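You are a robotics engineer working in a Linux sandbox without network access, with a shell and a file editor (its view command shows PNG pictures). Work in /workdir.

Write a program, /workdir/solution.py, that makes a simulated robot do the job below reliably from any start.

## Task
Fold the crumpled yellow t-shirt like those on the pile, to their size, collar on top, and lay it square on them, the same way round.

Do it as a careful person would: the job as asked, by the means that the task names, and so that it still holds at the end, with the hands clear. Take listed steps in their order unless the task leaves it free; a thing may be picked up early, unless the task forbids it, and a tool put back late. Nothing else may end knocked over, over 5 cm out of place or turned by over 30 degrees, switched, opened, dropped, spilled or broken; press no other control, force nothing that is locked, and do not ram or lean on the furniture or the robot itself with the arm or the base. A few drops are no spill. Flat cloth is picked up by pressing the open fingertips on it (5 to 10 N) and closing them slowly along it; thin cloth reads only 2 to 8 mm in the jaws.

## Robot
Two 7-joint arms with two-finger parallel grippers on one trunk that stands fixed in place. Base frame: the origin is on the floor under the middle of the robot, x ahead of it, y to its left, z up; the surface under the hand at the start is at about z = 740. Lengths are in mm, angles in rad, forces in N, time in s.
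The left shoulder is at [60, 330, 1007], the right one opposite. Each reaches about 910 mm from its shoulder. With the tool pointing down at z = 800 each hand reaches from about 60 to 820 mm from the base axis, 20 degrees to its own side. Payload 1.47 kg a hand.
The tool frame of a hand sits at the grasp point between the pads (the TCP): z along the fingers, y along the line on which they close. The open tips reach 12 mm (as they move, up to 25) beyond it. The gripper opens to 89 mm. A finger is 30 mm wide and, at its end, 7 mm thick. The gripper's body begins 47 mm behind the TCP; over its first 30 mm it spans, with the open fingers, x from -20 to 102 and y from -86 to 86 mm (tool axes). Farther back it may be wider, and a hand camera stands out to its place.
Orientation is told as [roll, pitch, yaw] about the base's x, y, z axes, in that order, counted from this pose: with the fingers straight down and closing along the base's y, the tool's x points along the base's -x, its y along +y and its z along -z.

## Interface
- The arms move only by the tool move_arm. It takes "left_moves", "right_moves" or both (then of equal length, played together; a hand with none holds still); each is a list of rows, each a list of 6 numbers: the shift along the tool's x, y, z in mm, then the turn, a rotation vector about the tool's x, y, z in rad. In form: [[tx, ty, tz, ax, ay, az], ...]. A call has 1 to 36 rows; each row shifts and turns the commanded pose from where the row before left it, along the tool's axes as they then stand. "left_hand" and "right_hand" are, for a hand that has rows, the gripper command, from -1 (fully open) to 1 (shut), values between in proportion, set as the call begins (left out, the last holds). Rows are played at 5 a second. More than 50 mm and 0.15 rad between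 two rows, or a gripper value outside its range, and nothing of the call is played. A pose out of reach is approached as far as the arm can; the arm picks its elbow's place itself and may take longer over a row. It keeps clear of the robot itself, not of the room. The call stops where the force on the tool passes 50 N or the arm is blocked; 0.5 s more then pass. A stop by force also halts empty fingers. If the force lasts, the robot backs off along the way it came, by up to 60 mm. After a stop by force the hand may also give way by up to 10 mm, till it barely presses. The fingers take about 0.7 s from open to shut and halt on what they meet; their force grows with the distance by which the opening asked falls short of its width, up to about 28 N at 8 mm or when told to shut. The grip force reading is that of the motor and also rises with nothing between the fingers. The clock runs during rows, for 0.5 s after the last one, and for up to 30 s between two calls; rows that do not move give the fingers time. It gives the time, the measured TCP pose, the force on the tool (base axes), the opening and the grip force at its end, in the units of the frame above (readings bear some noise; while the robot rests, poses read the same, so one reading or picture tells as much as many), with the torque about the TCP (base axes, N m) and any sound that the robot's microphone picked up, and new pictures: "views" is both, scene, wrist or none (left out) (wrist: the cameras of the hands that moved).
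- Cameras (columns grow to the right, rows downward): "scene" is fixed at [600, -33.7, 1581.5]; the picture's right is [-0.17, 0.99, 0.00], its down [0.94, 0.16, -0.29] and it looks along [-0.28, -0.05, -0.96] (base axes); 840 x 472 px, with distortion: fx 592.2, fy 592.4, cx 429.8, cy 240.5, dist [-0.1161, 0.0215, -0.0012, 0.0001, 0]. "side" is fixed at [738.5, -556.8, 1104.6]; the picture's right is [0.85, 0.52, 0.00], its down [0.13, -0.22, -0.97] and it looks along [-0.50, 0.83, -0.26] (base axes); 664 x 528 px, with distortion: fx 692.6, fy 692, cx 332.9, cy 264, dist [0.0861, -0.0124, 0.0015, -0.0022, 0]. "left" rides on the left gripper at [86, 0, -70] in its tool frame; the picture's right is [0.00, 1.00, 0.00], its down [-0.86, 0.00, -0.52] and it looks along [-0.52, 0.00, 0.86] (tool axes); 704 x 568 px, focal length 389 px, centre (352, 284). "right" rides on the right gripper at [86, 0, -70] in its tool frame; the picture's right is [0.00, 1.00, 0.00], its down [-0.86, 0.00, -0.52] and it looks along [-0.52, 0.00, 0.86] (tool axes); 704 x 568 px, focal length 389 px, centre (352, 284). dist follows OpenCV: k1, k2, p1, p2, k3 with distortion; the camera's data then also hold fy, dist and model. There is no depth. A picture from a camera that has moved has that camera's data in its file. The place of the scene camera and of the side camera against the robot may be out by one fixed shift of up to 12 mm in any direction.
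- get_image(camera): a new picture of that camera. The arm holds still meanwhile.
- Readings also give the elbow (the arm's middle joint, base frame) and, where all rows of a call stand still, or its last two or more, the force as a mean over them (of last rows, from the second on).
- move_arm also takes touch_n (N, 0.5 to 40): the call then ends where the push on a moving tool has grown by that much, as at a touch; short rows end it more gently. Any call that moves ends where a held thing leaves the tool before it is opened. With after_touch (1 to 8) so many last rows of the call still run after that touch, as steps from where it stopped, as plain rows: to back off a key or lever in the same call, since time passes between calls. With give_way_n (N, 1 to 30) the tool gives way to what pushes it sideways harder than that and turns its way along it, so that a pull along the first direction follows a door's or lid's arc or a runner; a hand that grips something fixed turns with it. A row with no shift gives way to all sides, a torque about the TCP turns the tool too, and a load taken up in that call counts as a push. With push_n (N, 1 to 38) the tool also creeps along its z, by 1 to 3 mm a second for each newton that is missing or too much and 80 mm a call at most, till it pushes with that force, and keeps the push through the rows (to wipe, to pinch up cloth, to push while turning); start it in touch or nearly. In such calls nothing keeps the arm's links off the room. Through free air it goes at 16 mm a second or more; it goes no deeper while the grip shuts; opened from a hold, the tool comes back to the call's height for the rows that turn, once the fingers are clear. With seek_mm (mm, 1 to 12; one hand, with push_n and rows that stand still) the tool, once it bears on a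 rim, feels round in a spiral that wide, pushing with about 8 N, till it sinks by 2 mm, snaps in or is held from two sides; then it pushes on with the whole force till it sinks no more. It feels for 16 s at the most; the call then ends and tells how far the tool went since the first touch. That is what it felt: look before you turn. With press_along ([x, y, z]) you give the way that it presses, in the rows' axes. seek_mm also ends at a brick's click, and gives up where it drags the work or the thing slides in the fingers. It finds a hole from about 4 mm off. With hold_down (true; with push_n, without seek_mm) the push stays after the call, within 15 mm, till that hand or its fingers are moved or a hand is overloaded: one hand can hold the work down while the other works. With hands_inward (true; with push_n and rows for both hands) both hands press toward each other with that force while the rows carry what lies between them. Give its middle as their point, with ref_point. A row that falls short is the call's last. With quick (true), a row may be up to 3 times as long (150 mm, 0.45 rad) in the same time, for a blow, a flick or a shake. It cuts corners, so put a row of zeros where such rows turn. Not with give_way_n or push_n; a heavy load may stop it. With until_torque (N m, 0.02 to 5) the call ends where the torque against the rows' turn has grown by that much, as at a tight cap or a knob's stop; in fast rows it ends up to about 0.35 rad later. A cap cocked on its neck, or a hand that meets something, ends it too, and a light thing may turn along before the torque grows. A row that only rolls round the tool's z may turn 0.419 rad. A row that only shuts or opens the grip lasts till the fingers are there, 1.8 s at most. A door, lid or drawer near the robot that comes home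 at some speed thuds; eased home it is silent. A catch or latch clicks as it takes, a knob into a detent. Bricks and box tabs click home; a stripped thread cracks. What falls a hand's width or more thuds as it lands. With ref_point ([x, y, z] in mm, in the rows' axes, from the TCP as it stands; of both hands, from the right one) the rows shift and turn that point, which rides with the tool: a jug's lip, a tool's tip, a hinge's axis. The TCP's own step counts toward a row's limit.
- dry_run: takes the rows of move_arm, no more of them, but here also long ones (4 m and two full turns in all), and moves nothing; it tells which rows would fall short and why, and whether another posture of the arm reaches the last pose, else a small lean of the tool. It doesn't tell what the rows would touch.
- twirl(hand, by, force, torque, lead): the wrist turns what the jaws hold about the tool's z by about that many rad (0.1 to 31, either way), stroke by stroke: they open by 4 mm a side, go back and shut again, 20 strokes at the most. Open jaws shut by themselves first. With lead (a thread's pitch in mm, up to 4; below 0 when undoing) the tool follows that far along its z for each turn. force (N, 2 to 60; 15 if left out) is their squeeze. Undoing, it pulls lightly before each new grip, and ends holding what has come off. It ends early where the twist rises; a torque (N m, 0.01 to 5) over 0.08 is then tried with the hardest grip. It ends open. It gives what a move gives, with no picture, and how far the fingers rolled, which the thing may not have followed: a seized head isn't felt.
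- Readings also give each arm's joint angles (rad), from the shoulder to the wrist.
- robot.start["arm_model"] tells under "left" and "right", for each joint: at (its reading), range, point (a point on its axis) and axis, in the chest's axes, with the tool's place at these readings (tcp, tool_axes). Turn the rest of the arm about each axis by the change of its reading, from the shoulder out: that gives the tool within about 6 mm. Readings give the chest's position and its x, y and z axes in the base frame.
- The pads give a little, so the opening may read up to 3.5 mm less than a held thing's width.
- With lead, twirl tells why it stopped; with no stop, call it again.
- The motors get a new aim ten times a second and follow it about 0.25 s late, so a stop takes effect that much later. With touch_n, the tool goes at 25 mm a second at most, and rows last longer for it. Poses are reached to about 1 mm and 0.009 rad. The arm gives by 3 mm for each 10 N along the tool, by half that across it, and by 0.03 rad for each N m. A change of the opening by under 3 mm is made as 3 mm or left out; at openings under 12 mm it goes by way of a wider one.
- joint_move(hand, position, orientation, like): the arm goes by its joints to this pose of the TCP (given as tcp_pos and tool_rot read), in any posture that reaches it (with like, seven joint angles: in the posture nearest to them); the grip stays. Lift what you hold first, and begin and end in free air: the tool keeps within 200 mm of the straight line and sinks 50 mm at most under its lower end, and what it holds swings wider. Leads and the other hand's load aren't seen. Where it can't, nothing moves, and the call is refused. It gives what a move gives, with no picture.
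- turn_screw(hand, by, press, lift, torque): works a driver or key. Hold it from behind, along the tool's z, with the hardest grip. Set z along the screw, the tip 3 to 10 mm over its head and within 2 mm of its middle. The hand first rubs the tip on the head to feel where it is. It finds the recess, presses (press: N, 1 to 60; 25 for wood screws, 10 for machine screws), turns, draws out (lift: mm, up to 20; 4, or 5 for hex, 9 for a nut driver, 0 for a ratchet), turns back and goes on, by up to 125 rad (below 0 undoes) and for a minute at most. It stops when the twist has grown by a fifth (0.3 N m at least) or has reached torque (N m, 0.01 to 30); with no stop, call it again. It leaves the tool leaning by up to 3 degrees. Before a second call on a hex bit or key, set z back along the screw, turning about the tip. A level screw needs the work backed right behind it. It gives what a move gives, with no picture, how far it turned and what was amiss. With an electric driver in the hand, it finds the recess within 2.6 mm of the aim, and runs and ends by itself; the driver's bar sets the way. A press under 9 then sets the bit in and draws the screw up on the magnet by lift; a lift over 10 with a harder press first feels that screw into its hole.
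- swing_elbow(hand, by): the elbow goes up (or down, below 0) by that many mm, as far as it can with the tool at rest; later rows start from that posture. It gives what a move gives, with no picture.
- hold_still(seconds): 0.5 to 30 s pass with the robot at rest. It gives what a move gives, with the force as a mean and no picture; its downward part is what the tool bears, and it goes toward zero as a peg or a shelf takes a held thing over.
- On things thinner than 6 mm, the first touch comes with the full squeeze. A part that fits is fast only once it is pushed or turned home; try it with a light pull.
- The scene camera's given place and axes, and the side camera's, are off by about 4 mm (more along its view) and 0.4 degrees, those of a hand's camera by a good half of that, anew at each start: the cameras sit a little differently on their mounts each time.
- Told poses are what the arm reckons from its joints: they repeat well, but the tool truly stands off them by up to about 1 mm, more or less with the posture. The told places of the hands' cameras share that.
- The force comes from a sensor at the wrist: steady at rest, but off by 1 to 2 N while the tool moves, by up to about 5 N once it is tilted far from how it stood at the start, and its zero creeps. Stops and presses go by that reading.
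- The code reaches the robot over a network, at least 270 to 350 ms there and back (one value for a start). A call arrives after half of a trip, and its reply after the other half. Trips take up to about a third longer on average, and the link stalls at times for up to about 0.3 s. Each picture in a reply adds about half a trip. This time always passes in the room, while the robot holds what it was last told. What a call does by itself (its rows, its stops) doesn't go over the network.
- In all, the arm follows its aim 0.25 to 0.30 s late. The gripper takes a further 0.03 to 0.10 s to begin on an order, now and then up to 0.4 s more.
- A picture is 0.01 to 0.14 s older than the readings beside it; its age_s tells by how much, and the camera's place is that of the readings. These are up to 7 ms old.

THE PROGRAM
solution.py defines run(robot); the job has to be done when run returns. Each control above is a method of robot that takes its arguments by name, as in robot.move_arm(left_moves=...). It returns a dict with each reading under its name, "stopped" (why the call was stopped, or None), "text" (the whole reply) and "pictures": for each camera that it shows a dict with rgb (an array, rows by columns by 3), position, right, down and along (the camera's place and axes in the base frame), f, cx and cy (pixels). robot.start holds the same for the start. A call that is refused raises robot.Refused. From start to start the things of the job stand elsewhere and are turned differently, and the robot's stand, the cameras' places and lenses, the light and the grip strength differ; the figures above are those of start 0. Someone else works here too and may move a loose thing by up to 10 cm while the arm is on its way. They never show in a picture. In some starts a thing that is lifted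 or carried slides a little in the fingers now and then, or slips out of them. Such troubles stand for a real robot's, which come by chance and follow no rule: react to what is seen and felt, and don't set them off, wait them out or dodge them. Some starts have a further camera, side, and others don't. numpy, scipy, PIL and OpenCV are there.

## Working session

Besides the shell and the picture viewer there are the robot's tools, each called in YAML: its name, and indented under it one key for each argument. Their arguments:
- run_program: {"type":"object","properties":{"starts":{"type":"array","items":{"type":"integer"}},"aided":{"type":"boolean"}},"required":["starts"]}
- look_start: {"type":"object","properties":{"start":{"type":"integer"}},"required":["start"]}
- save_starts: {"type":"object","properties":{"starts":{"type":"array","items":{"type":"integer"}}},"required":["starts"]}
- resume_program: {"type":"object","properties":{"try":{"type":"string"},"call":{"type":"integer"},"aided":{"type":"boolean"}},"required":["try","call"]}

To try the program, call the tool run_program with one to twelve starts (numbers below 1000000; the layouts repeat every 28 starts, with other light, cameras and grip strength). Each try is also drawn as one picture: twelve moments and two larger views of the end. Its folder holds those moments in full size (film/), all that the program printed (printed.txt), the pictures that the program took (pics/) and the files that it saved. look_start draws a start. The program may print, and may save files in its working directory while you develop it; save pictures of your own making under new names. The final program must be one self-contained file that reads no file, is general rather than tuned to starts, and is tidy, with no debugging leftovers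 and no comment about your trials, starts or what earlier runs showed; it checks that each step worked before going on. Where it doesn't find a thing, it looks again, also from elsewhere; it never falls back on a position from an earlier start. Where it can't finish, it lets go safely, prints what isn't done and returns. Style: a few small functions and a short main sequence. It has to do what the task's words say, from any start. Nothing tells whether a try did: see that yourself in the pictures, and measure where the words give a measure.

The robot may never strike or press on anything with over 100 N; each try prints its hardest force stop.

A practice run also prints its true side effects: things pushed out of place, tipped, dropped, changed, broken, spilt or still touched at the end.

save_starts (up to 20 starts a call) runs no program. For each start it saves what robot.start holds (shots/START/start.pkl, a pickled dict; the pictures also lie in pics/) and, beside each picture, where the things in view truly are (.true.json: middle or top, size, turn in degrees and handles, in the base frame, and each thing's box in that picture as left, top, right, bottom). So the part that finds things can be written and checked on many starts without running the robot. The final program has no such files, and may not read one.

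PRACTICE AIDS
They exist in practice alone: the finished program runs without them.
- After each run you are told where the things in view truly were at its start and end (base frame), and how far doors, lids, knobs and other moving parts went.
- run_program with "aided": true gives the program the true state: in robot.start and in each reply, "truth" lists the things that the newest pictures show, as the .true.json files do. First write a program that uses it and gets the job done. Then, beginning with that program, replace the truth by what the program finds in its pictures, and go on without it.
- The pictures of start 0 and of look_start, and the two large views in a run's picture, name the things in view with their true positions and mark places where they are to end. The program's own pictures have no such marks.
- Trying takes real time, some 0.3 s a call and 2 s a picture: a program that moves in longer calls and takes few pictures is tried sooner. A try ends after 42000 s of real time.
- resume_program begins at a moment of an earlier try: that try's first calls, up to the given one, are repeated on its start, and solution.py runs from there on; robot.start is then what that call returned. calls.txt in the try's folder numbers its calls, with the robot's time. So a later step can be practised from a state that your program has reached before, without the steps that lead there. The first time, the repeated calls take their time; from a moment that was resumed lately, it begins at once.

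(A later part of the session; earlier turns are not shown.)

View /tmp/a.png

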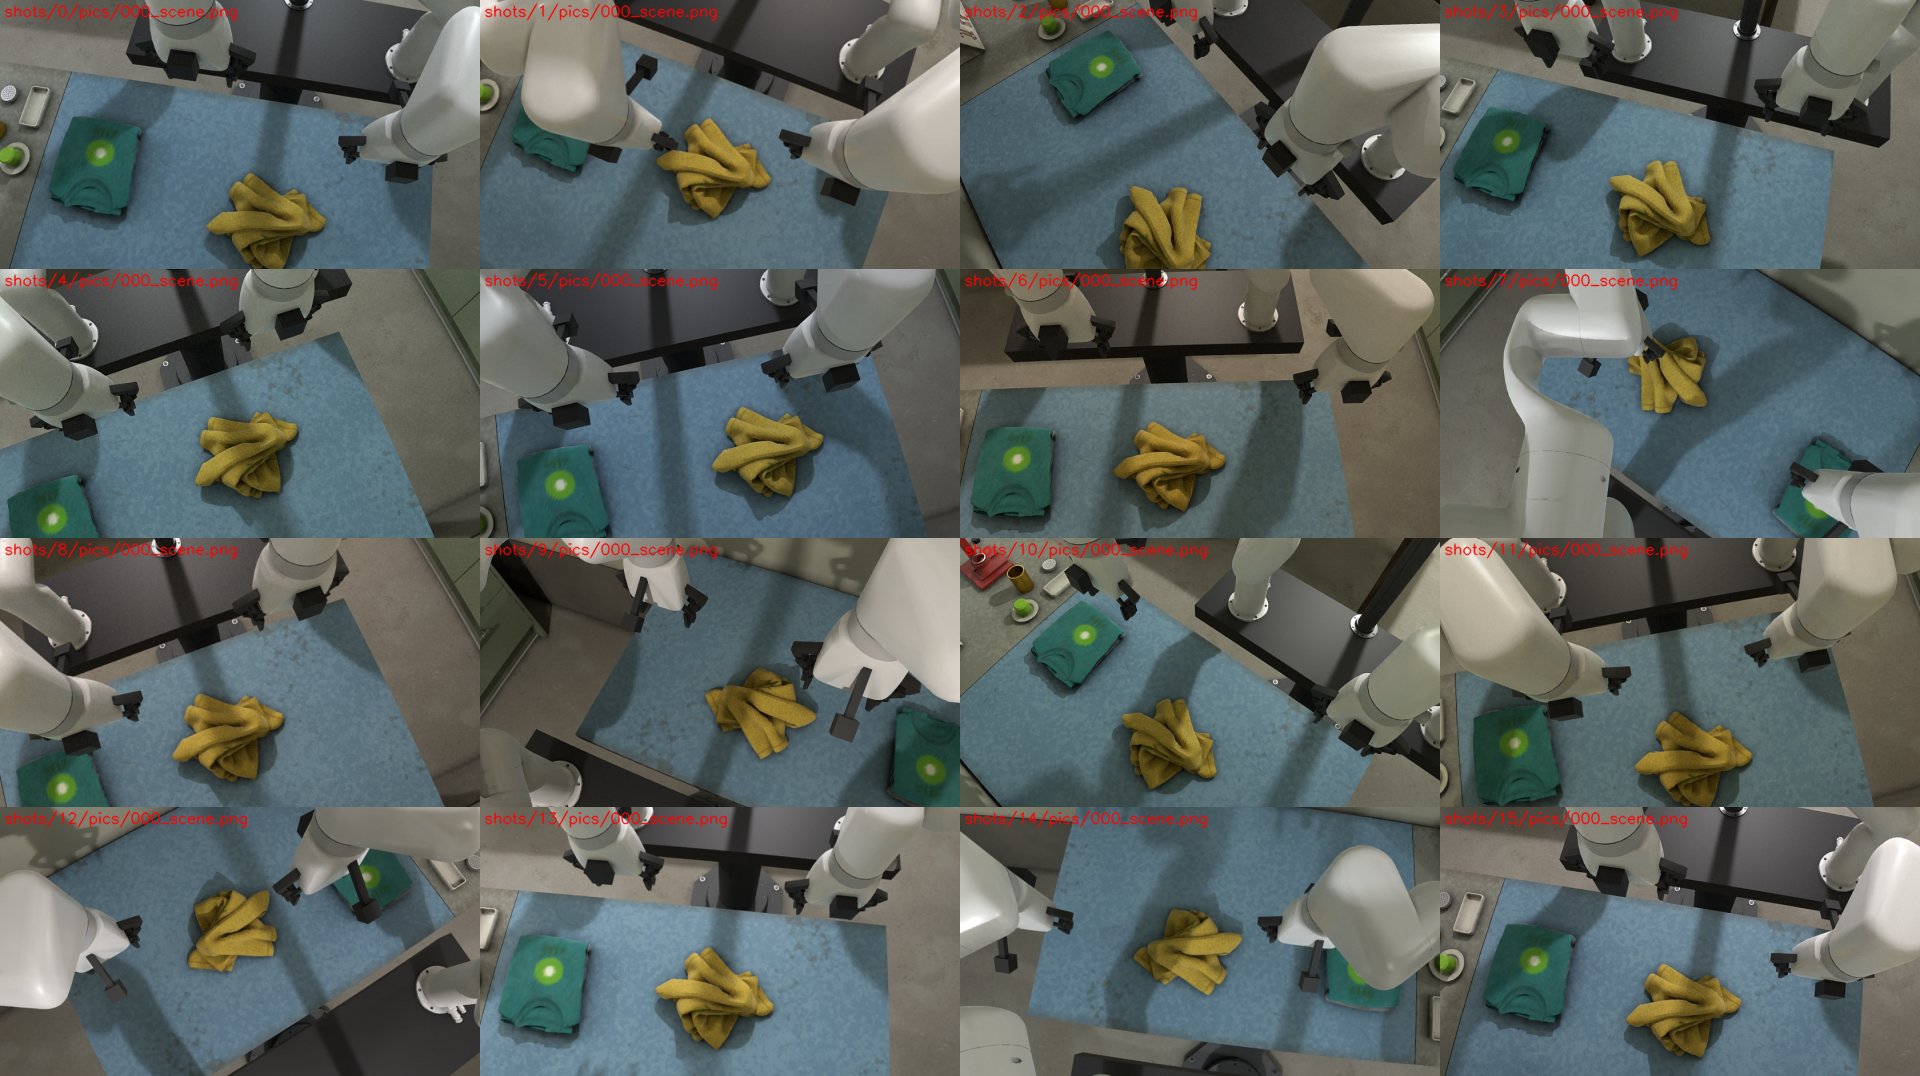

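View /tmp/b.png

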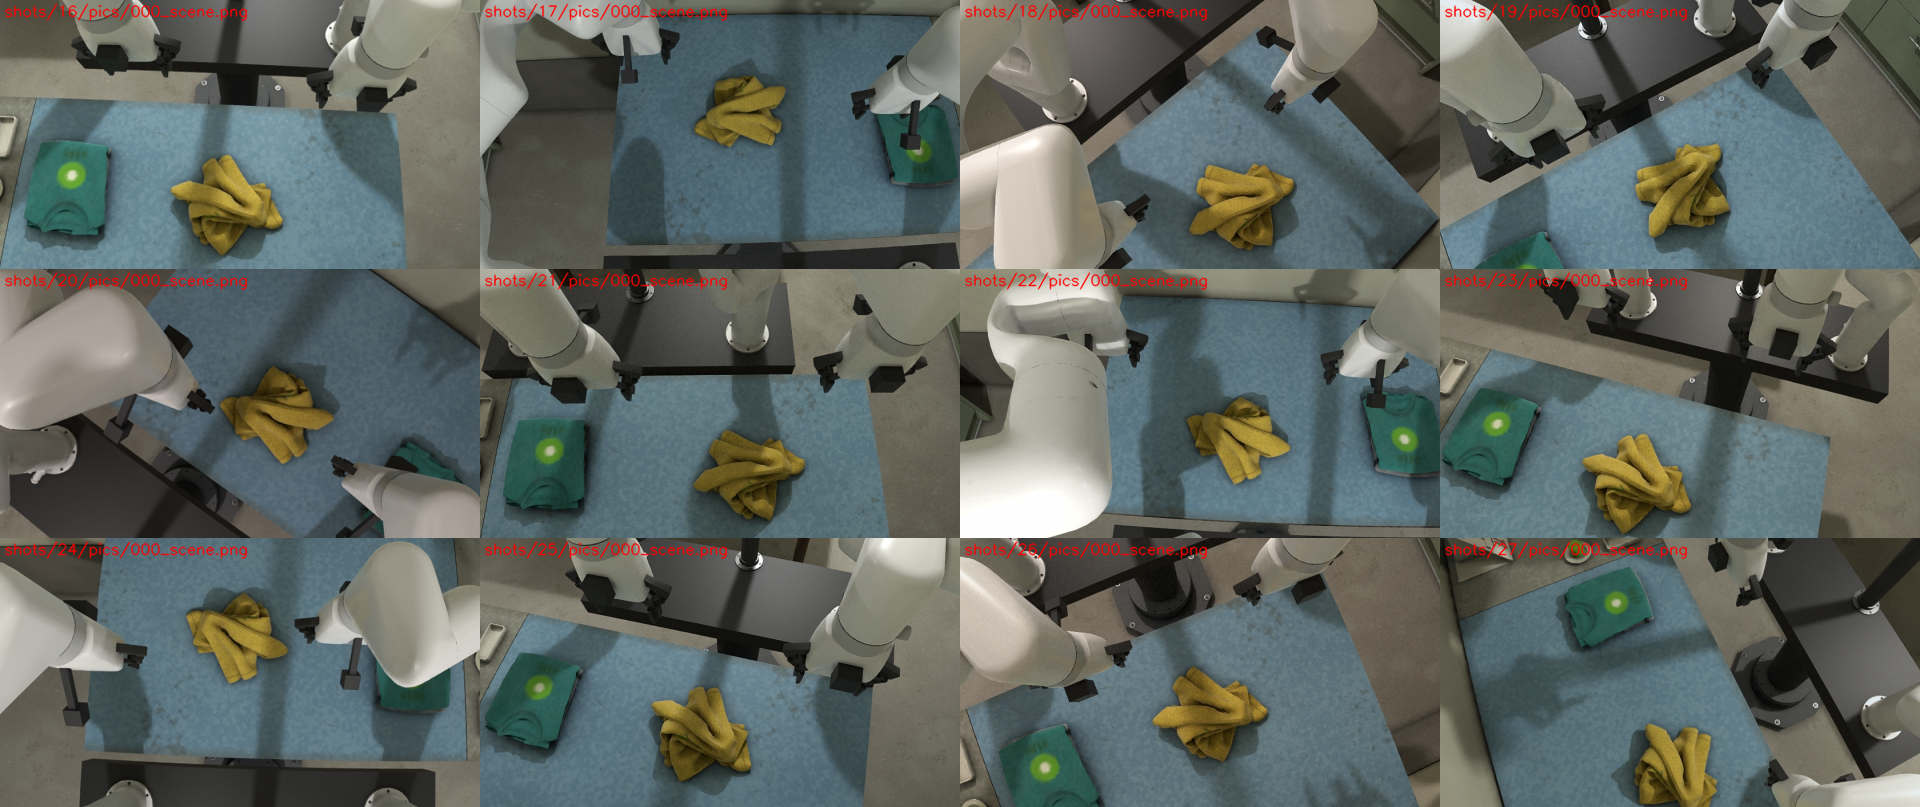

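```bash
cd /workdir && python3 -c "
import pickle,json,numpy as np
for i in range(28):
    d=pickle.load(open(f'shots/{i}/start.pkl','rb'))
    p=d['pictures']['scene']
    print(i,d['left_tcp_pos'],d['left_tool_rot'],d['right_tcp_pos'],p['position'],p['along'],round(p['f']),p['rgb'].shape,d['pictures']['left']['rgb'].shape,d['pictures']['left']['f'],len(d['pictures']), d['chest position'])
    seen={}
    for c in d['pictures']:
        for x in json.load(open(f'shots/{i}/pics/000_{c}.true.json'))['things']:
            x.pop('box',None); seen[x['name']]=x
    for x in seen.values(): print('     ',x)
"
```

```text
0 [433.4, 161.6, 1016.6] [0.0, 0.0, -0.002] [360.6, -151.5, 1095.5] [ 600.   -33.7 1581.5] [-0.2839 -0.0488 -0.9576] 592 (472, 840, 3) (568, 704, 3) 389.2 4 [0.1, 0.0, 1007.0]
      {'name': 'yellow t-shirt', 'centre': [562.0, -3.0, 766.0], 'corners': [[671.0, 47.0, 743.0], [528.0, 142.0, 748.0], [443.0, -54.0, 745.0], [587.0, -135.0, 770.0]], 'top_z': 820.0, 'own_corners': [[510.0, -34.0, 746.0], [530.0, 16.0, 742.0], [576.0, -35.0, 741.0], [540.0, 141.0, 747.0]], 'lies_open': 0.2, 'neck': [596.0, 40.0, 742.0]}
1 [396.8, 238.6, 1094.0] [0.0, 0.0, 0.0] [458.8, -61.0, 1027.2] [ 477.4  110.2 1590. ] [-0.1126 -0.0447 -0.9926] 592 (472, 840, 3) (568, 704, 3) 389.2 4 [-0.1, 0.0, 1007.0]
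      {'name': 'yellow t-shirt', 'centre': [471.0, 67.0, 766.0], 'corners': [[580.0, 116.0, 743.0], [438.0, 213.0, 748.0], [352.0, 17.0, 745.0], [495.0, -65.0, 770.0]], 'top_z': 820.0, 'own_corners': [[419.0, 37.0, 746.0], [439.0, 87.0, 742.0], [485.0, 35.0, 741.0], [450.0, 211.0, 747.0]], 'lies_open': 0.2, 'neck': [506.0, 110.0, 742.0]}
      {'name': 'folded teal t-shirt', 'centre': [491.0, -338.0, 771.0], 'size': [215.0, 244.0, 21.0], 'yaw': -89.0, 'tilt': 0, 'foot_top_z': [761.0, 781.0]}
      {'name': 'folded grey t-shirt', 'centre': [489.0, -346.0, 750.0], 'size': [215.0, 244.0, 21.0], 'yaw': -91.0, 'tilt': 0, 'foot_top_z': [738.0, 762.0]}
2 [407.7, 218.8, 1060.6] [-0.003, -0.002, -0.009] [382.4, -83.1, 1055.3] [ 612.2  270.4 1574.3] [-0.2341 -0.3078 -0.9222] 592 (472, 840, 3) (568, 704, 3) 389.2 4 [0.0, 0.0, 1007.1]
      {'name': 'yellow t-shirt', 'centre': [632.0, 141.0, 766.0], 'corners': [[750.0, 162.0, 743.0], [636.0, 291.0, 748.0], [504.0, 123.0, 745.0], [623.0, 8.0, 770.0]], 'top_z': 820.0, 'own_corners': [[574.0, 125.0, 746.0], [606.0, 168.0, 742.0], [638.0, 107.0, 741.0], [648.0, 287.0, 747.0]], 'lies_open': 0.21, 'neck': [676.0, 175.0, 742.0]}
      {'name': 'folded teal t-shirt', 'centre': [541.0, -338.0, 771.0], 'size': [215.0, 244.0, 21.0], 'yaw': -89.0, 'tilt': 0, 'foot_top_z': [761.0, 781.0]}
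      {'name': 'folded grey t-shirt', 'centre': [539.0, -346.0, 750.0], 'size': [215.0, 244.0, 21.0], 'yaw': -91.0, 'tilt': 0, 'foot_top_z': [738.0, 762.0]}
3 [370.8, 126.1, 1070.5] [0.0, 0.0, 0.0] [377.9, -266.0, 1091.7] [ 672.7   18.8 1569.4] [-0.4047 -0.1141 -0.9073] 592 (472, 840, 3) (568, 704, 3) 389.2 4 [-0.0, 0.1, 1007.1]
      {'name': 'yellow t-shirt', 'centre': [516.0, -102.0, 766.0], 'corners': [[636.0, -109.0, 743.0], [554.0, 42.0, 748.0], [387.0, -91.0, 745.0], [476.0, -230.0, 770.0]], 'top_z': 820.0, 'own_corners': [[456.0, -105.0, 746.0], [497.0, -70.0, 742.0], [513.0, -137.0, 741.0], [565.0, 35.0, 747.0]], 'lies_open': 0.2, 'neck': [567.0, -80.0, 742.0]}
      {'name': 'folded teal t-shirt', 'centre': [491.0, -538.0, 771.0], 'size': [215.0, 244.0, 21.0], 'yaw': -89.0, 'tilt': 0, 'foot_top_z': [761.0, 781.0]}
4 [378.5, 100.0, 1061.5] [0.0, 0.0, -0.002] [409.0, -217.1, 1031.3] [ 613.9  -37.  1575.7] [-0.2519  0.0917 -0.9634] 592 (472, 840, 3) (568, 704, 3) 389.2 4 [0.0, -0.1, 1007.0]
      {'name': 'yellow t-shirt', 'centre': [522.0, -3.0, 766.0], 'corners': [[634.0, 43.0, 743.0], [495.0, 144.0, 748.0], [402.0, -48.0, 745.0], [542.0, -135.0, 769.0]], 'top_z': 820.0, 'own_corners': [[470.0, -31.0, 746.0], [492.0, 18.0, 742.0], [535.0, -35.0, 741.0], [507.0, 143.0, 747.0]], 'lies_open': 0.2, 'neck': [559.0, 40.0, 742.0]}
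      {'name': 'folded teal t-shirt', 'centre': [541.0, -488.0, 771.0], 'size': [215.0, 244.0, 21.0], 'yaw': -89.0, 'tilt': 0, 'foot_top_z': [761.0, 781.0]}
      {'name': 'folded grey t-shirt', 'centre': [539.0, -496.0, 750.0], 'size': [215.0, 244.0, 21.0], 'yaw': -91.0, 'tilt': 0, 'foot_top_z': [738.0, 762.0]}
5 [404.8, 224.1, 1081.3] [0.0, -0.002, -0.002] [375.3, -111.9, 1074.8] [ 535.8   60.1 1589.3] [-0.213   0.05   -0.9758] 592 (472, 840, 3) (568, 704, 3) 389.2 4 [-0.0, 0.1, 1007.1]
      {'name': 'yellow t-shirt', 'centre': [496.0, 166.0, 766.0], 'corners': [[613.0, 195.0, 743.0], [490.0, 315.0, 748.0], [371.0, 138.0, 745.0], [497.0, 32.0, 770.0]], 'top_z': 820.0, 'own_corners': [[440.0, 145.0, 746.0], [469.0, 191.0, 742.0], [505.0, 132.0, 741.0], [501.0, 312.0, 747.0]], 'lies_open': 0.2, 'neck': [538.0, 202.0, 742.0]}
      {'name': 'folded teal t-shirt', 'centre': [491.0, -338.0, 771.0], 'size': [215.0, 244.0, 21.0], 'yaw': -89.0, 'tilt': 0, 'foot_top_z': [761.0, 781.0]}
      {'name': 'folded grey t-shirt', 'centre': [489.0, -346.0, 750.0], 'size': [215.0, 244.0, 21.0], 'yaw': -91.0, 'tilt': 0, 'foot_top_z': [738.0, 762.0]}
6 [472.5, 387.1, 1029.7] [0.0, 0.0, 0.0] [383.1, -82.4, 1068.2] [ 735.4  141.5 1601. ] [-0.4006  0.0126 -0.9162] 592 (472, 840, 3) (568, 704, 3) 389.2 4 [0.0, -0.1, 1006.9]
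      {'name': 'yellow t-shirt', 'centre': [533.0, 54.0, 766.0], 'corners': [[647.0, 93.0, 743.0], [514.0, 203.0, 748.0], [410.0, 16.0, 745.0], [545.0, -79.0, 770.0]], 'top_z': 820.0, 'own_corners': [[479.0, 29.0, 746.0], [504.0, 77.0, 742.0], [544.0, 21.0, 741.0], [526.0, 200.0, 747.0]], 'lies_open': 0.21, 'neck': [572.0, 94.0, 742.0]}
      {'name': 'folded teal t-shirt', 'centre': [541.0, -338.0, 771.0], 'size': [215.0, 244.0, 21.0], 'yaw': -89.0, 'tilt': 0, 'foot_top_z': [761.0, 781.0]}
      {'name': 'folded grey t-shirt', 'centre': [539.0, -346.0, 750.0], 'size': [215.0, 244.0, 21.0], 'yaw': -91.0, 'tilt': 0, 'foot_top_z': [738.0, 762.0]}
7 [433.7, 471.9, 1014.3] [0.0, 0.002, 0.0] [390.3, 32.6, 1065.7] [ 294.5  240.5 1638.8] [ 0.1479  0.1037 -0.9835] 592 (472, 840, 3) (568, 704, 3) 389.2 4 [-0.1, 0.0, 1007.1]
      {'name': 'yellow t-shirt', 'centre': [487.0, 427.0, 766.0], 'corners': [[608.0, 428.0, 743.0], [516.0, 574.0, 748.0], [358.0, 429.0, 745.0], [457.0, 297.0, 770.0]], 'top_z': 820.0, 'own_corners': [[428.0, 420.0, 746.0], [467.0, 458.0, 742.0], [487.0, 392.0, 741.0], [527.0, 568.0, 747.0]], 'lies_open': 0.2, 'neck': [537.0, 453.0, 742.0]}
      {'name': 'folded teal t-shirt', 'centre': [441.0, -88.0, 771.0], 'size': [215.0, 244.0, 21.0], 'yaw': -89.0, 'tilt': 0, 'foot_top_z': [761.0, 781.0]}
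      {'name': 'folded grey t-shirt', 'centre': [439.0, -96.0, 750.0], 'size': [215.0, 244.0, 21.0], 'yaw': -91.0, 'tilt': 0, 'foot_top_z': [738.0, 762.0]}
8 [365.5, 141.2, 1095.0] [0.0, 0.0, 0.0] [421.1, -192.4, 1046.8] [ 569.6   -3.9 1589.4] [-0.2503  0.096  -0.9634] 592 (472, 840, 3) (568, 704, 3) 389.2 4 [-0.1, 0.0, 1007.1]
      {'name': 'yellow t-shirt', 'centre': [483.0, -25.0, 766.0], 'corners': [[600.0, 1.0, 743.0], [480.0, 124.0, 748.0], [357.0, -50.0, 745.0], [481.0, -159.0, 770.0]], 'top_z': 820.0, 'own_corners': [[427.0, -44.0, 746.0], [456.0, 0.0, 742.0], [491.0, -59.0, 741.0], [492.0, 120.0, 747.0]], 'lies_open': 0.2, 'neck': [526.0, 10.0, 742.0]}
      {'name': 'folded teal t-shirt', 'centre': [491.0, -438.0, 771.0], 'size': [215.0, 244.0, 21.0], 'yaw': -89.0, 'tilt': 0, 'foot_top_z': [761.0, 781.0]}
      {'name': 'folded grey t-shirt', 'centre': [489.0, -446.0, 750.0], 'size': [215.0, 244.0, 21.0], 'yaw': -91.0, 'tilt': 0, 'foot_top_z': [738.0, 762.0]}
9 [432.1, 166.2, 1039.5] [0.0, 0.0, 0.0] [355.8, -163.6, 1105.1] [ 108.8  -75.5 1557.4] [ 0.4212  0.1611 -0.8926] 592 (472, 840, 3) (568, 704, 3) 389.2 4 [0.1, 0.2, 1007.0]
      {'name': 'yellow t-shirt', 'centre': [428.0, -56.0, 766.0], 'corners': [[541.0, -16.0, 743.0], [408.0, 93.0, 748.0], [305.0, -95.0, 745.0], [441.0, -189.0, 770.0]], 'top_z': 820.0, 'own_corners': [[374.0, -81.0, 746.0], [398.0, -33.0, 742.0], [439.0, -89.0, 741.0], [420.0, 90.0, 747.0]], 'lies_open': 0.2, 'neck': [466.0, -15.0, 742.0]}
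10 [387.4, 57.3, 1054.6] [-0.001, -0.002, 0.0] [443.9, -432.7, 1078.8] [ 659.9  -40.1 1604.8] [-0.3407 -0.2648 -0.9021] 592 (472, 840, 3) (568, 704, 3) 389.2 4 [0.0, 0.0, 1007.0]
      {'name': 'yellow t-shirt', 'centre': [554.0, -242.0, 766.0], 'corners': [[667.0, -201.0, 743.0], [533.0, -94.0, 748.0], [431.0, -282.0, 745.0], [568.0, -375.0, 770.0]], 'top_z': 820.0, 'own_corners': [[500.0, -268.0, 746.0], [524.0, -219.0, 742.0], [565.0, -275.0, 741.0], [545.0, -96.0, 747.0]], 'lies_open': 0.2, 'neck': [592.0, -201.0, 742.0]}
      {'name': 'folded teal t-shirt', 'centre': [491.0, -638.0, 771.0], 'size': [215.0, 244.0, 21.0], 'yaw': -89.0, 'tilt': 0, 'foot_top_z': [761.0, 781.0]}
      {'name': 'folded grey t-shirt', 'centre': [489.0, -646.0, 750.0], 'size': [215.0, 244.0, 21.0], 'yaw': -91.0, 'tilt': 0, 'foot_top_z': [738.0, 762.0]}
11 [425.0, 183.8, 1027.7] [0.0, 0.0, -0.002] [434.2, -161.5, 1062.6] [ 556.5  -15.5 1598.3] [-0.2153  0.0413 -0.9757] 592 (472, 840, 3) (568, 704, 3) 389.2 4 [0.0, -0.1, 1007.1]
      {'name': 'yellow t-shirt', 'centre': [583.0, -15.0, 766.0], 'corners': [[703.0, 1.0, 743.0], [594.0, 134.0, 748.0], [455.0, -28.0, 745.0], [568.0, -148.0, 770.0]], 'top_z': 820.0, 'own_corners': [[525.0, -28.0, 746.0], [559.0, 13.0, 742.0], [588.0, -49.0, 741.0], [606.0, 130.0, 747.0]], 'lies_open': 0.2, 'neck': [629.0, 17.0, 742.0]}
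      {'name': 'folded teal t-shirt', 'centre': [491.0, -438.0, 771.0], 'size': [215.0, 244.0, 21.0], 'yaw': -89.0, 'tilt': 0, 'foot_top_z': [761.0, 781.0]}
      {'name': 'folded grey t-shirt', 'centre': [489.0, -446.0, 750.0], 'size': [215.0, 244.0, 21.0], 'yaw': -91.0, 'tilt': 0, 'foot_top_z': [738.0, 762.0]}
12 [489.4, 296.2, 1002.4] [0.0, 0.0, -0.002] [386.4, -63.2, 1103.1] [ 250.7  155.4 1610.5] [ 0.2037 -0.1236 -0.9712] 592 (472, 840, 3) (568, 704, 3) 389.2 4 [0.2, 0.1, 1006.9]
      {'name': 'yellow t-shirt', 'centre': [484.0, 50.0, 766.0], 'corners': [[592.0, 101.0, 743.0], [448.0, 195.0, 748.0], [366.0, -2.0, 745.0], [511.0, -81.0, 770.0]], 'top_z': 820.0, 'own_corners': [[433.0, 19.0, 746.0], [452.0, 69.0, 742.0], [499.0, 18.0, 741.0], [461.0, 194.0, 747.0]], 'lies_open': 0.2, 'neck': [518.0, 94.0, 742.0]}
      {'name': 'folded teal t-shirt', 'centre': [441.0, -338.0, 771.0], 'size': [215.0, 244.0, 21.0], 'yaw': -89.0, 'tilt': 0, 'foot_top_z': [761.0, 781.0]}
13 [429.6, 172.5, 997.4] [0.0, 0.002, -0.002] [416.9, -200.6, 1012.7] [ 693.2   14.8 1571.3] [-0.3056 -0.031  -0.9517] 592 (472, 840, 3) (568, 704, 3) 389.2 4 [0.1, 0.1, 1007.0]
      {'name': 'yellow t-shirt', 'centre': [581.0, -29.0, 766.0], 'corners': [[699.0, -7.0, 743.0], [585.0, 121.0, 748.0], [453.0, -48.0, 745.0], [572.0, -162.0, 770.0]], 'top_z': 820.0, 'own_corners': [[523.0, -45.0, 746.0], [555.0, -2.0, 742.0], [587.0, -63.0, 741.0], [596.0, 117.0, 747.0]], 'lies_open': 0.2, 'neck': [625.0, 5.0, 742.0]}
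      {'name': 'folded teal t-shirt', 'centre': [591.0, -438.0, 771.0], 'size': [215.0, 244.0, 21.0], 'yaw': -89.0, 'tilt': 0, 'foot_top_z': [761.0, 781.0]}
      {'name': 'folded grey t-shirt', 'centre': [589.0, -446.0, 750.0], 'size': [215.0, 244.0, 21.0], 'yaw': -91.0, 'tilt': 0, 'foot_top_z': [738.0, 762.0]}
14 [429.5, 467.8, 1024.1] [0.0, 0.0, -0.002] [462.7, -3.5, 1015.6] [ 300.5  148.1 1614.6] [ 0.2184  0.0291 -0.9754] 592 (472, 840, 3) (568, 704, 3) 389.2 4 [0.1, 0.1, 1006.9]
      {'name': 'yellow t-shirt', 'centre': [471.0, 208.0, 766.0], 'corners': [[576.0, 268.0, 743.0], [425.0, 351.0, 748.0], [357.0, 148.0, 745.0], [508.0, 79.0, 769.0]], 'top_z': 820.0, 'own_corners': [[423.0, 174.0, 746.0], [438.0, 225.0, 742.0], [488.0, 178.0, 741.0], [438.0, 350.0, 747.0]], 'lies_open': 0.21, 'neck': [502.0, 255.0, 742.0]}
      {'name': 'folded teal t-shirt', 'centre': [491.0, -238.0, 771.0], 'size': [215.0, 244.0, 21.0], 'yaw': -89.0, 'tilt': 0, 'foot_top_z': [761.0, 781.0]}
      {'name': 'folded grey t-shirt', 'centre': [489.0, -246.0, 750.0], 'size': [215.0, 244.0, 21.0], 'yaw': -91.0, 'tilt': 0, 'foot_top_z': [738.0, 762.0]}
15 [430.0, 171.0, 1000.7] [0.0, 0.0, -0.002] [361.5, -150.9, 1106.9] [ 568.8  -32.1 1593.1] [-0.2524 -0.0442 -0.9666] 592 (472, 840, 3) (568, 704, 3) 389.2 4 [-0.1, -0.1, 1006.8]
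      {'name': 'yellow t-shirt', 'centre': [520.0, -47.0, 766.0], 'corners': [[621.0, 17.0, 743.0], [468.0, 94.0, 748.0], [408.0, -112.0, 745.0], [561.0, -174.0, 770.0]], 'top_z': 820.0, 'own_corners': [[472.0, -83.0, 746.0], [486.0, -31.0, 742.0], [538.0, -76.0, 741.0], [480.0, 94.0, 747.0]], 'lies_open': 0.2, 'neck': [548.0, 1.0, 742.0]}
16 [402.5, 228.5, 1060.6] [-0.002, -0.002, 0.0] [366.7, -137.4, 1081.5] [ 645.2   59.5 1600.7] [-0.2971 -0.0156 -0.9547] 592 (472, 840, 3) (568, 704, 3) 389.2 4 [-0.2, -0.1, 1007.0]
      {'name': 'yellow t-shirt', 'centre': [561.0, 4.0, 766.0], 'corners': [[681.0, 2.0, 743.0], [593.0, 150.0, 748.0], [432.0, 9.0, 745.0], [527.0, -126.0, 770.0]], 'top_z': 820.0, 'own_corners': [[502.0, -1.0, 746.0], [541.0, 35.0, 742.0], [560.0, -31.0, 741.0], [604.0, 144.0, 747.0]], 'lies_open': 0.2, 'neck': [611.0, 28.0, 742.0]}
      {'name': 'folded teal t-shirt', 'centre': [541.0, -388.0, 771.0], 'size': [215.0, 244.0, 21.0], 'yaw': -89.0, 'tilt': 0, 'foot_top_z': [761.0, 781.0]}
17 [568.4, 318.9, 1014.4] [0.0, 0.0, 0.0] [432.1, -165.5, 1019.9] [ 177.1  161.  1641.2] [ 0.3196 -0.0084 -0.9475] 592 (472, 840, 3) (568, 704, 3) 389.2 4 [0.0, -0.1, 1006.9]
      {'name': 'yellow t-shirt', 'centre': [553.0, 94.0, 766.0], 'corners': [[650.0, 165.0, 743.0], [490.0, 230.0, 748.0], [447.0, 20.0, 745.0], [605.0, -30.0, 770.0]], 'top_z': 820.0, 'own_corners': [[509.0, 54.0, 746.0], [518.0, 107.0, 742.0], [574.0, 66.0, 741.0], [503.0, 231.0, 747.0]], 'lies_open': 0.2, 'neck': [578.0, 144.0, 742.0]}
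      {'name': 'folded teal t-shirt', 'centre': [441.0, -388.0, 771.0], 'size': [215.0, 244.0, 21.0], 'yaw': -89.0, 'tilt': 0, 'foot_top_z': [761.0, 781.0]}
      {'name': 'folded grey t-shirt', 'centre': [439.0, -396.0, 750.0], 'size': [215.0, 244.0, 21.0], 'yaw': -91.0, 'tilt': 0, 'foot_top_z': [738.0, 762.0]}
18 [460.8, 43.7, 977.2] [0.0, 0.0, 0.0] [452.8, -366.0, 1025.7] [ 516. -223. 1593.] [-0.1598  0.1372 -0.9776] 592 (472, 840, 3) (568, 704, 3) 389.2 4 [-0.0, -0.1, 1007.1]
      {'name': 'yellow t-shirt', 'centre': [572.0, -162.0, 766.0], 'corners': [[692.0, -169.0, 743.0], [610.0, -18.0, 748.0], [443.0, -151.0, 745.0], [532.0, -290.0, 770.0]], 'top_z': 820.0, 'own_corners': [[512.0, -165.0, 746.0], [553.0, -130.0, 742.0], [569.0, -197.0, 741.0], [621.0, -24.0, 747.0]], 'lies_open': 0.2, 'neck': [623.0, -140.0, 742.0]}
      {'name': 'folded teal t-shirt', 'centre': [491.0, -638.0, 771.0], 'size': [215.0, 244.0, 21.0], 'yaw': -89.0, 'tilt': 0, 'foot_top_z': [761.0, 781.0]}
      {'name': 'folded grey t-shirt', 'centre': [489.0, -646.0, 750.0], 'size': [215.0, 244.0, 21.0], 'yaw': -91.0, 'tilt': 0, 'foot_top_z': [738.0, 762.0]}
19 [410.2, 213.7, 1079.8] [0.0, 0.0, 0.0] [356.8, -162.7, 1092.4] [ 587.3  -86.6 1591.7] [-0.2774  0.1625 -0.9469] 592 (472, 840, 3) (568, 704, 3) 389.2 4 [-0.2, 0.1, 1007.0]
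      {'name': 'yellow t-shirt', 'centre': [462.0, -10.0, 766.0], 'corners': [[559.0, 61.0, 743.0], [400.0, 126.0, 748.0], [356.0, -83.0, 745.0], [513.0, -134.0, 769.0]], 'top_z': 820.0, 'own_corners': [[418.0, -50.0, 746.0], [427.0, 3.0, 742.0], [483.0, -38.0, 741.0], [412.0, 127.0, 747.0]], 'lies_open': 0.21, 'neck': [487.0, 40.0, 742.0]}
      {'name': 'folded teal t-shirt', 'centre': [491.0, -438.0, 771.0], 'size': [215.0, 244.0, 21.0], 'yaw': -89.0, 'tilt': 0, 'foot_top_z': [761.0, 781.0]}
20 [380.9, 91.8, 1074.5] [0.002, 0.0, 0.0] [429.1, -268.3, 999.5] [ 379.6  -49.8 1602.3] [ 0.0664  0.0464 -0.9967] 592 (472, 840, 3) (568, 704, 3) 389.2 4 [0.1, 0.1, 1006.9]
      {'name': 'yellow t-shirt', 'centre': [475.0, -86.0, 766.0], 'corners': [[567.0, -7.0, 743.0], [404.0, 46.0, 748.0], [375.0, -166.0, 745.0], [535.0, -205.0, 770.0]], 'top_z': 820.0, 'own_corners': [[434.0, -129.0, 746.0], [440.0, -75.0, 742.0], [498.0, -112.0, 741.0], [416.0, 48.0, 747.0]], 'lies_open': 0.21, 'neck': [497.0, -34.0, 742.0]}
      {'name': 'folded teal t-shirt', 'centre': [491.0, -488.0, 771.0], 'size': [215.0, 244.0, 21.0], 'yaw': -89.0, 'tilt': 0, 'foot_top_z': [761.0, 781.0]}
      {'name': 'folded grey t-shirt', 'centre': [489.0, -496.0, 750.0], 'size': [215.0, 244.0, 21.0], 'yaw': -91.0, 'tilt': 0, 'foot_top_z': [738.0, 762.0]}
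21 [377.1, 475.1, 1093.1] [0.0, 0.004, -0.002] [387.9, 56.2, 1090.7] [ 609.5  263.2 1597. ] [-0.3561  0.0033 -0.9344] 592 (472, 840, 3) (568, 704, 3) 389.2 4 [-0.2, 0.1, 1007.0]
      {'name': 'yellow t-shirt', 'centre': [472.0, 316.0, 766.0], 'corners': [[581.0, 365.0, 743.0], [439.0, 462.0, 748.0], [353.0, 266.0, 745.0], [496.0, 184.0, 770.0]], 'top_z': 820.0, 'own_corners': [[420.0, 286.0, 746.0], [440.0, 336.0, 742.0], [486.0, 284.0, 741.0], [452.0, 460.0, 747.0]], 'lies_open': 0.2, 'neck': [507.0, 359.0, 742.0]}
      {'name': 'folded teal t-shirt', 'centre': [441.0, -188.0, 771.0], 'size': [215.0, 244.0, 21.0], 'yaw': -89.0, 'tilt': 0, 'foot_top_z': [761.0, 781.0]}
      {'name': 'folded grey t-shirt', 'centre': [439.0, -196.0, 750.0], 'size': [215.0, 244.0, 21.0], 'yaw': -91.0, 'tilt': 0, 'foot_top_z': [738.0, 762.0]}
22 [462.7, 443.7, 1032.6] [0.0, 0.0, 0.0] [460.5, -51.0, 1003.4] [ 110.5  229.  1611.6] [ 0.4107  0.0236 -0.9114] 592 (472, 840, 3) (568, 704, 3) 389.2 4 [0.0, -0.1, 1007.0]
      {'name': 'yellow t-shirt', 'centre': [410.0, 160.0, 766.0], 'corners': [[530.0, 153.0, 743.0], [448.0, 304.0, 748.0], [281.0, 171.0, 745.0], [371.0, 32.0, 770.0]], 'top_z': 820.0, 'own_corners': [[350.0, 157.0, 746.0], [391.0, 192.0, 742.0], [408.0, 125.0, 741.0], [458.0, 298.0, 747.0]], 'lies_open': 0.2, 'neck': [461.0, 182.0, 742.0]}
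      {'name': 'folded teal t-shirt', 'centre': [441.0, -288.0, 771.0], 'size': [215.0, 244.0, 21.0], 'yaw': -89.0, 'tilt': 0, 'foot_top_z': [761.0, 781.0]}
      {'name': 'folded grey t-shirt', 'centre': [439.0, -296.0, 750.0], 'size': [215.0, 244.0, 21.0], 'yaw': -91.0, 'tilt': 0, 'foot_top_z': [738.0, 762.0]}
23 [382.5, 81.5, 1069.5] [0.0, 0.0, -0.002] [382.8, -260.5, 1071.9] [ 743.9   26.2 1575.4] [-0.4158 -0.1202 -0.9015] 592 (472, 840, 3) (568, 704, 3) 389.2 4 [-0.2, 0.2, 1007.2]
      {'name': 'yellow t-shirt', 'centre': [598.0, -144.0, 766.0], 'corners': [[718.0, -131.0, 743.0], [613.0, 5.0, 748.0], [470.0, -154.0, 745.0], [580.0, -276.0, 769.0]], 'top_z': 820.0, 'own_corners': [[540.0, -156.0, 746.0], [574.0, -115.0, 742.0], [602.0, -178.0, 741.0], [624.0, 0.0, 747.0]], 'lies_open': 0.2, 'neck': [645.0, -113.0, 742.0]}
24 [378.1, 267.1, 1090.5] [-0.002, 0.0, 0.0] [447.5, -121.1, 1015.1] [ 291.4   43.4 1617.3] [ 0.1327  0.0043 -0.9911] 592 (472, 840, 3) (568, 704, 3) 389.2 4 [0.0, -0.0, 1007.1]
      {'name': 'yellow t-shirt', 'centre': [508.0, 65.0, 766.0], 'corners': [[627.0, 50.0, 743.0], [557.0, 206.0, 748.0], [381.0, 85.0, 745.0], [460.0, -60.0, 770.0]], 'top_z': 820.0, 'own_corners': [[448.0, 66.0, 746.0], [492.0, 98.0, 742.0], [503.0, 30.0, 741.0], [566.0, 199.0, 747.0]], 'lies_open': 0.2, 'neck': [560.0, 83.0, 742.0]}
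      {'name': 'folded teal t-shirt', 'centre': [441.0, -388.0, 771.0], 'size': [215.0, 244.0, 21.0], 'yaw': -89.0, 'tilt': 0, 'foot_top_z': [761.0, 781.0]}
      {'name': 'folded grey t-shirt', 'centre': [439.0, -396.0, 750.0], 'size': [215.0, 244.0, 21.0], 'yaw': -91.0, 'tilt': 0, 'foot_top_z': [738.0, 762.0]}
25 [406.1, 222.6, 1052.2] [0.002, -0.002, 0.0] [370.0, -127.6, 1087.2] [ 660.1  117.6 1556.6] [-0.4088 -0.1013 -0.907 ] 592 (472, 840, 3) (568, 704, 3) 389.2 4 [0.2, -0.1, 1007.0]
      {'name': 'yellow t-shirt', 'centre': [473.0, -4.0, 766.0], 'corners': [[592.0, -18.0, 743.0], [520.0, 138.0, 748.0], [346.0, 15.0, 745.0], [426.0, -129.0, 770.0]], 'top_z': 820.0, 'own_corners': [[413.0, -3.0, 746.0], [456.0, 29.0, 742.0], [469.0, -39.0, 741.0], [530.0, 130.0, 747.0]], 'lies_open': 0.2, 'neck': [525.0, 15.0, 742.0]}
26 [426.3, 180.4, 1056.1] [0.0, 0.0, 0.0] [433.3, -162.6, 1016.8] [ 555.2   -5.1 1598.8] [-0.0757  0.0308 -0.9967] 592 (472, 840, 3) (568, 704, 3) 389.2 4 [0.0, 0.1, 1007.1]
      {'name': 'yellow t-shirt', 'centre': [594.0, -13.0, 766.0], 'corners': [[714.0, -23.0, 743.0], [637.0, 130.0, 748.0], [466.0, 1.0, 745.0], [552.0, -140.0, 770.0]], 'top_z': 820.0, 'own_corners': [[535.0, -14.0, 746.0], [577.0, 19.0, 742.0], [591.0, -48.0, 741.0], [647.0, 123.0, 747.0]], 'lies_open': 0.2, 'neck': [646.0, 8.0, 742.0]}
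      {'name': 'folded teal t-shirt', 'centre': [591.0, -438.0, 771.0], 'size': [215.0, 244.0, 21.0], 'yaw': -89.0, 'tilt': 0, 'foot_top_z': [761.0, 781.0]}
      {'name': 'folded grey t-shirt', 'centre': [589.0, -446.0, 750.0], 'size': [215.0, 244.0, 21.0], 'yaw': -91.0, 'tilt': 0, 'foot_top_z': [738.0, 762.0]}
27 [483.3, 370.9, 997.1] [-0.002, 0.0, 0.0] [386.8, -59.4, 1057.4] [ 629.5  261.7 1650.8] [-0.1229 -0.2809 -0.9518] 592 (472, 840, 3) (568, 704, 3) 389.2 4 [-0.0, 0.2, 1007.1]
      {'name': 'yellow t-shirt', 'centre': [645.0, 217.0, 766.0], 'corners': [[759.0, 256.0, 743.0], [626.0, 365.0, 748.0], [522.0, 179.0, 745.0], [657.0, 84.0, 769.0]], 'top_z': 820.0, 'own_corners': [[591.0, 192.0, 746.0], [616.0, 240.0, 742.0], [656.0, 184.0, 741.0], [638.0, 363.0, 747.0]], 'lies_open': 0.21, 'neck': [684.0, 257.0, 742.0]}
      {'name': 'folded teal t-shirt', 'centre': [641.0, -288.0, 771.0], 'size': [215.0, 244.0, 21.0], 'yaw': -89.0, 'tilt': 0, 'foot_top_z': [761.0, 781.0]}
```

```bash
cd /workdir && cat > dev/lib0.py <<'E'
import time, pickle, json
import numpy as np, cv2
from scipy.spatial.transform import Rotation as Rot, Slerp

DOWN = np.diag([-1.0, 1.0, -1.0])
HANDS = ("left", "right")

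def rpy(r=0, p=0, y=0):
    return Rot.from_euler("xyz", [r, p, y]).as_matrix() @ DOWN

class Bot:
    def __init__(s, robot):
        s.r = robot; s.last = dict(robot.start); s.t0 = time.time(); s.n = 0
    def note(s, rep, what=""):
        s.last.update(rep); s.n += 1
        L = s.last
        print(f"[{s.n}] {what} t={L['t']} real={time.time()-s.t0:.0f} stop={rep.get('stopped')}",
              *[f"| {h[0]} {L[h+'_tcp_pos']} {L[h+'_tool_rot']} F{L[h+'_ft_force']} o{L[h+'_opening']} g{L[h+'_gripper_force']}" for h in HANDS], flush=True)
        extra = [l for l in rep.get('text','').split('\n') if not l.startswith(('left_','right_','t:','chest'))]
        if extra: print('     ', ' / '.join(extra)[:600])
        if rep.get('truth'):
            tr = rep['truth']
            print('      truth', json.dumps(tr)[:900])
        return rep
    def pose(s, h):
        return np.array(s.last[h + "_tcp_pos"], float), rpy(*s.last[h + "_tool_rot"])
    def rows(s, h, path):
        p, R = s.pose(h); out = []
        for q, Q in path:
            out.append([*(R.T @ (q - p)), *Rot.from_matrix(R.T @ Q).as_rotvec()]); p, R = q, Q
        return [[float(v) for v in r] for r in out]
    def go(s, left=None, right=None, step=45, turn=0.13, grip=None, rest=0, what="", **kw):
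        """left/right: (p,R) or list of waypoints"""
        goals = {h: (g if isinstance(g, list) else [g]) for h, g in (("left", left), ("right", right)) if g is not None}
        paths = {h: [] for h in goals}; cur = {h: s.pose(h) for h in goals}
        for i in range(len(next(iter(goals.values())))):
            n = 1; tg = {}
            for h in goals:
                p, R = goals[h][i]; p = cur[h][0] if p is None else np.array(p, float); R = cur[h][1] if R is None else R
                tg[h] = (p, R)
                n = max(n, int(np.ceil(np.linalg.norm(p - cur[h][0]) / step)), int(np.ceil(Rot.from_matrix(cur[h][1].T @ R).magnitude() / turn)))
            for h in goals:
                (p0, R0), (p, R) = cur[h], tg[h]; w = Rot.from_matrix(R0.T @ R).as_rotvec()
                paths[h] += [(p0 + (p - p0) * k / n, R0 @ Rot.from_rotvec(w * k / n).as_matrix()) for k in range(1, n + 1)]
                cur[h] = tg[h]
        for h in goals: paths[h] += [paths[h][-1]] * rest
        N = len(next(iter(paths.values()))); views = kw.pop('views', None)
        for a in range(0, N, 36):
            args = {h + "_moves": s.rows(h, paths[h][a:a + 36]) for h in goals}
            if grip is not None:
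                for h in goals: args[h + "_hand"] = grip[h] if isinstance(grip, dict) else grip
            if views and a + 36 >= N: args['views'] = views
            rep = s.note(s.r.move_arm(**args, **kw), what)
            if rep["stopped"]: break
        return rep
    def grip(s, v, hands, n=4, **kw):
        args = {}
        for h in hands: args[h + "_moves"] = [[0] * 6] * n; args[h + "_hand"] = v
        return s.note(s.r.move_arm(**args, **kw), f"grip {v}")
    def pic(s, cam, name=None):
        rep = s.r.get_image(camera=cam)
        p = rep["pictures"][cam]
        if rep.get('truth'): print('      truth', json.dumps(rep['truth'])[:900])
        if name: pickle.dump(dict(p, truth=rep.get('truth')), open(name + '.pkl', 'wb'))
        return p
E
cat > dev/mk.sh <<'E'
#!/bin/bash
cat /workdir/dev/lib0.py "$@" > /workdir/solution.py
E
chmod +x dev/mk.sh
cat > dev/e1.py <<'E'
def run(robot):
    import os
    print(os.getcwd(), [a for a in dir(robot) if not a.startswith('_')])
    print(robot.start.get('truth'))
    b = Bot(robot)
    b.go(left=([420,200,1250],rpy(0,0.4,0)), right=([420,-250,1250],rpy(0,0.4,0)), views='wrist', what='look')
    b.go(right=([420,-350,1200],rpy()), left=([570,20,900],rpy()), what='above')
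    b.go(left=([570,20,790],rpy()), step=25, what='down')
    b.grip(1,['left'],n=6)
    b.go(left=([570,20,1000],rpy()), what='lift', views='both')
    b.go(left=([500,50,1400],rpy(0,-0.6,0)), what='lift', views='both')
    b.pic('side'); b.pic('right')
E
dev/mk.sh dev/e1.py
```

```text
(no output)
```

run_program:
  starts: [0]
  aided: true

```text
start 0: the program ran to its end; ended at 19 s after 8 calls; force stops 0; side effects: child tee is still touched; picture: runs/003_start0/film.png
truly, at the start (base frame, mm): yellow t-shirt middle [562.0, -3.0, 766.0], its own corners (two of the hem, then the upper outer ends) [[510.0, -34.0, 746.0], [530.0, 16.0, 742.0], [576.0, -35.0, 741.0], [540.0, 141.0, 747.0]], the middle of its top edge [596.0, 40.0, 742.0], 20% lying open
truly, at the end (base frame, mm): yellow t-shirt middle [537.0, 49.0, 1262.0], its own corners (two of the hem, then the upper outer ends) [[492.0, 54.0, 1123.0], [546.0, 32.0, 1165.0], [593.0, 13.0, 1143.0], [528.0, 82.0, 1144.0]], the middle of its top edge [581.0, 81.0, 1207.0], 12% lying open; folded teal t-shirt middle [491.0, -438.0, 771.0], turned -89.0 degrees
 o88.9 g0.1
      left joints allow a turn about the tool's z of: [0.349, -6.109]
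      truth [{"name": "yellow t-shirt", "centre": [571.0, 22.0, 878.0], "corners": [[686.0, 15.0, 840.0], [554.0, 111.0, 861.0], [469.0, -2.0, 831.0], [554.0, -55.0, 866.0]], "top_z": 1008.0, "own_corners": [[514.0, 31.0, 762.0], [568.0, 34.0, 790.0], [596.0, -23.0, 745.0], [544.0, 73.0, 759.0]], "lies_open": 0.12, "neck": [623.0, 45.0, 810.0]}, {"name": "folded teal t-shirt", "centre": [491.0, -438.0, 771.0], "size": [215.0, 244.0, 21.0], "yaw": -89.0, "tilt": 0, "foot_top_z": [761.0, 781.0]}]
[6] lift t=17.0 real=161 stop=None | l [503.9, 47.9, 1378.3] [0.002, -0.569, -0.003] F[-0.1, 0.1, -0.6] o9.1 g27.5 | r [420.9, -350.9, 1199.0] [0.005, 0.0, 0.004] F[0.1, 0.4, -0.1] o88.9 g0.0
      left hand out of reach, approached as far as the arm can: row 10 (row 10: the arm is stretched; short by 22.0 mm and 0.035 rad) / left joints allow a turn about the tool's z of: [0.349, -5.76]
      truth [{"name": "yellow t-shirt", "centre": [536.0, 48.0, 1262.0], "corners": [[646.0, 69.0, 1247.0], [540.0, 127.0, 1246.0], [444.0, 20.0, 1189.0], [520.0, -40.0, 1252.0]], "top_z": 1384.0, "own_corners": [[491.0, 52.0, 1123.0], [546.0, 32.0, 1165.0], [592.0, 13.0, 1143.0], [528.0, 80.0, 1144.0]], "lies_open": 0.12, "neck": [580.0, 80.0, 1207.0]}, {"name": "folded teal t-shirt", "centre": [491.0, -438.0, 771.0], "size": [215.0, 244.0, 21.0], "yaw": -89.0, "tilt": 0, "foot_top_z": [761.0, 781.0]}]
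      truth [{"name": "yellow t-shirt", "centre": [537.0, 49.0, 1262.0], "corners": [[646.0, 69.0, 1247.0], [540.0, 128.0, 1246.0], [446.0, 19.0, 1188.0], [521.0, -40.0, 1252.0]], "top_z": 1384.0, "own_corners": [[492.0, 53.0, 1123.0], [546.0, 32.0, 1165.0], [594.0, 13.0, 1143.0], [528.0, 82.0, 1144.0]], "lies_open": 0.12, "neck": [580.0, 81.0, 1207.0]}, {"name": "folded teal t-shirt", "centre": [491.0, -438.0, 771.0], "size": [215.0, 244.0, 21.0], "yaw": -89.0, "tilt": 0, "foot_top_z": [761.0, 781.0]}]
      truth [{"name": "yellow t-shirt", "centre": [537.0, 49.0, 1262.0], "corners": [[646.0, 69.0, 1247.0], [540.0, 128.0, 1246.0], [446.0, 20.0, 1188.0], [521.0, -40.0, 1252.0]], "top_z": 1384.0, "own_corners": [[492.0, 53.0, 1123.0], [546.0, 33.0, 1165.0], [593.0, 14.0, 1143.0], [528.0, 82.0, 1144.0]], "lies_open": 0.12, "neck": [580.0, 81.0, 1207.0]}, {"name": "folded teal t-shirt", "centre": [491.0, -438.0, 771.0], "size": [215.0, 244.0, 21.0], "yaw": -89.0, "tilt": 0, "foot_top_z": [761.0, 781.0]}]
```

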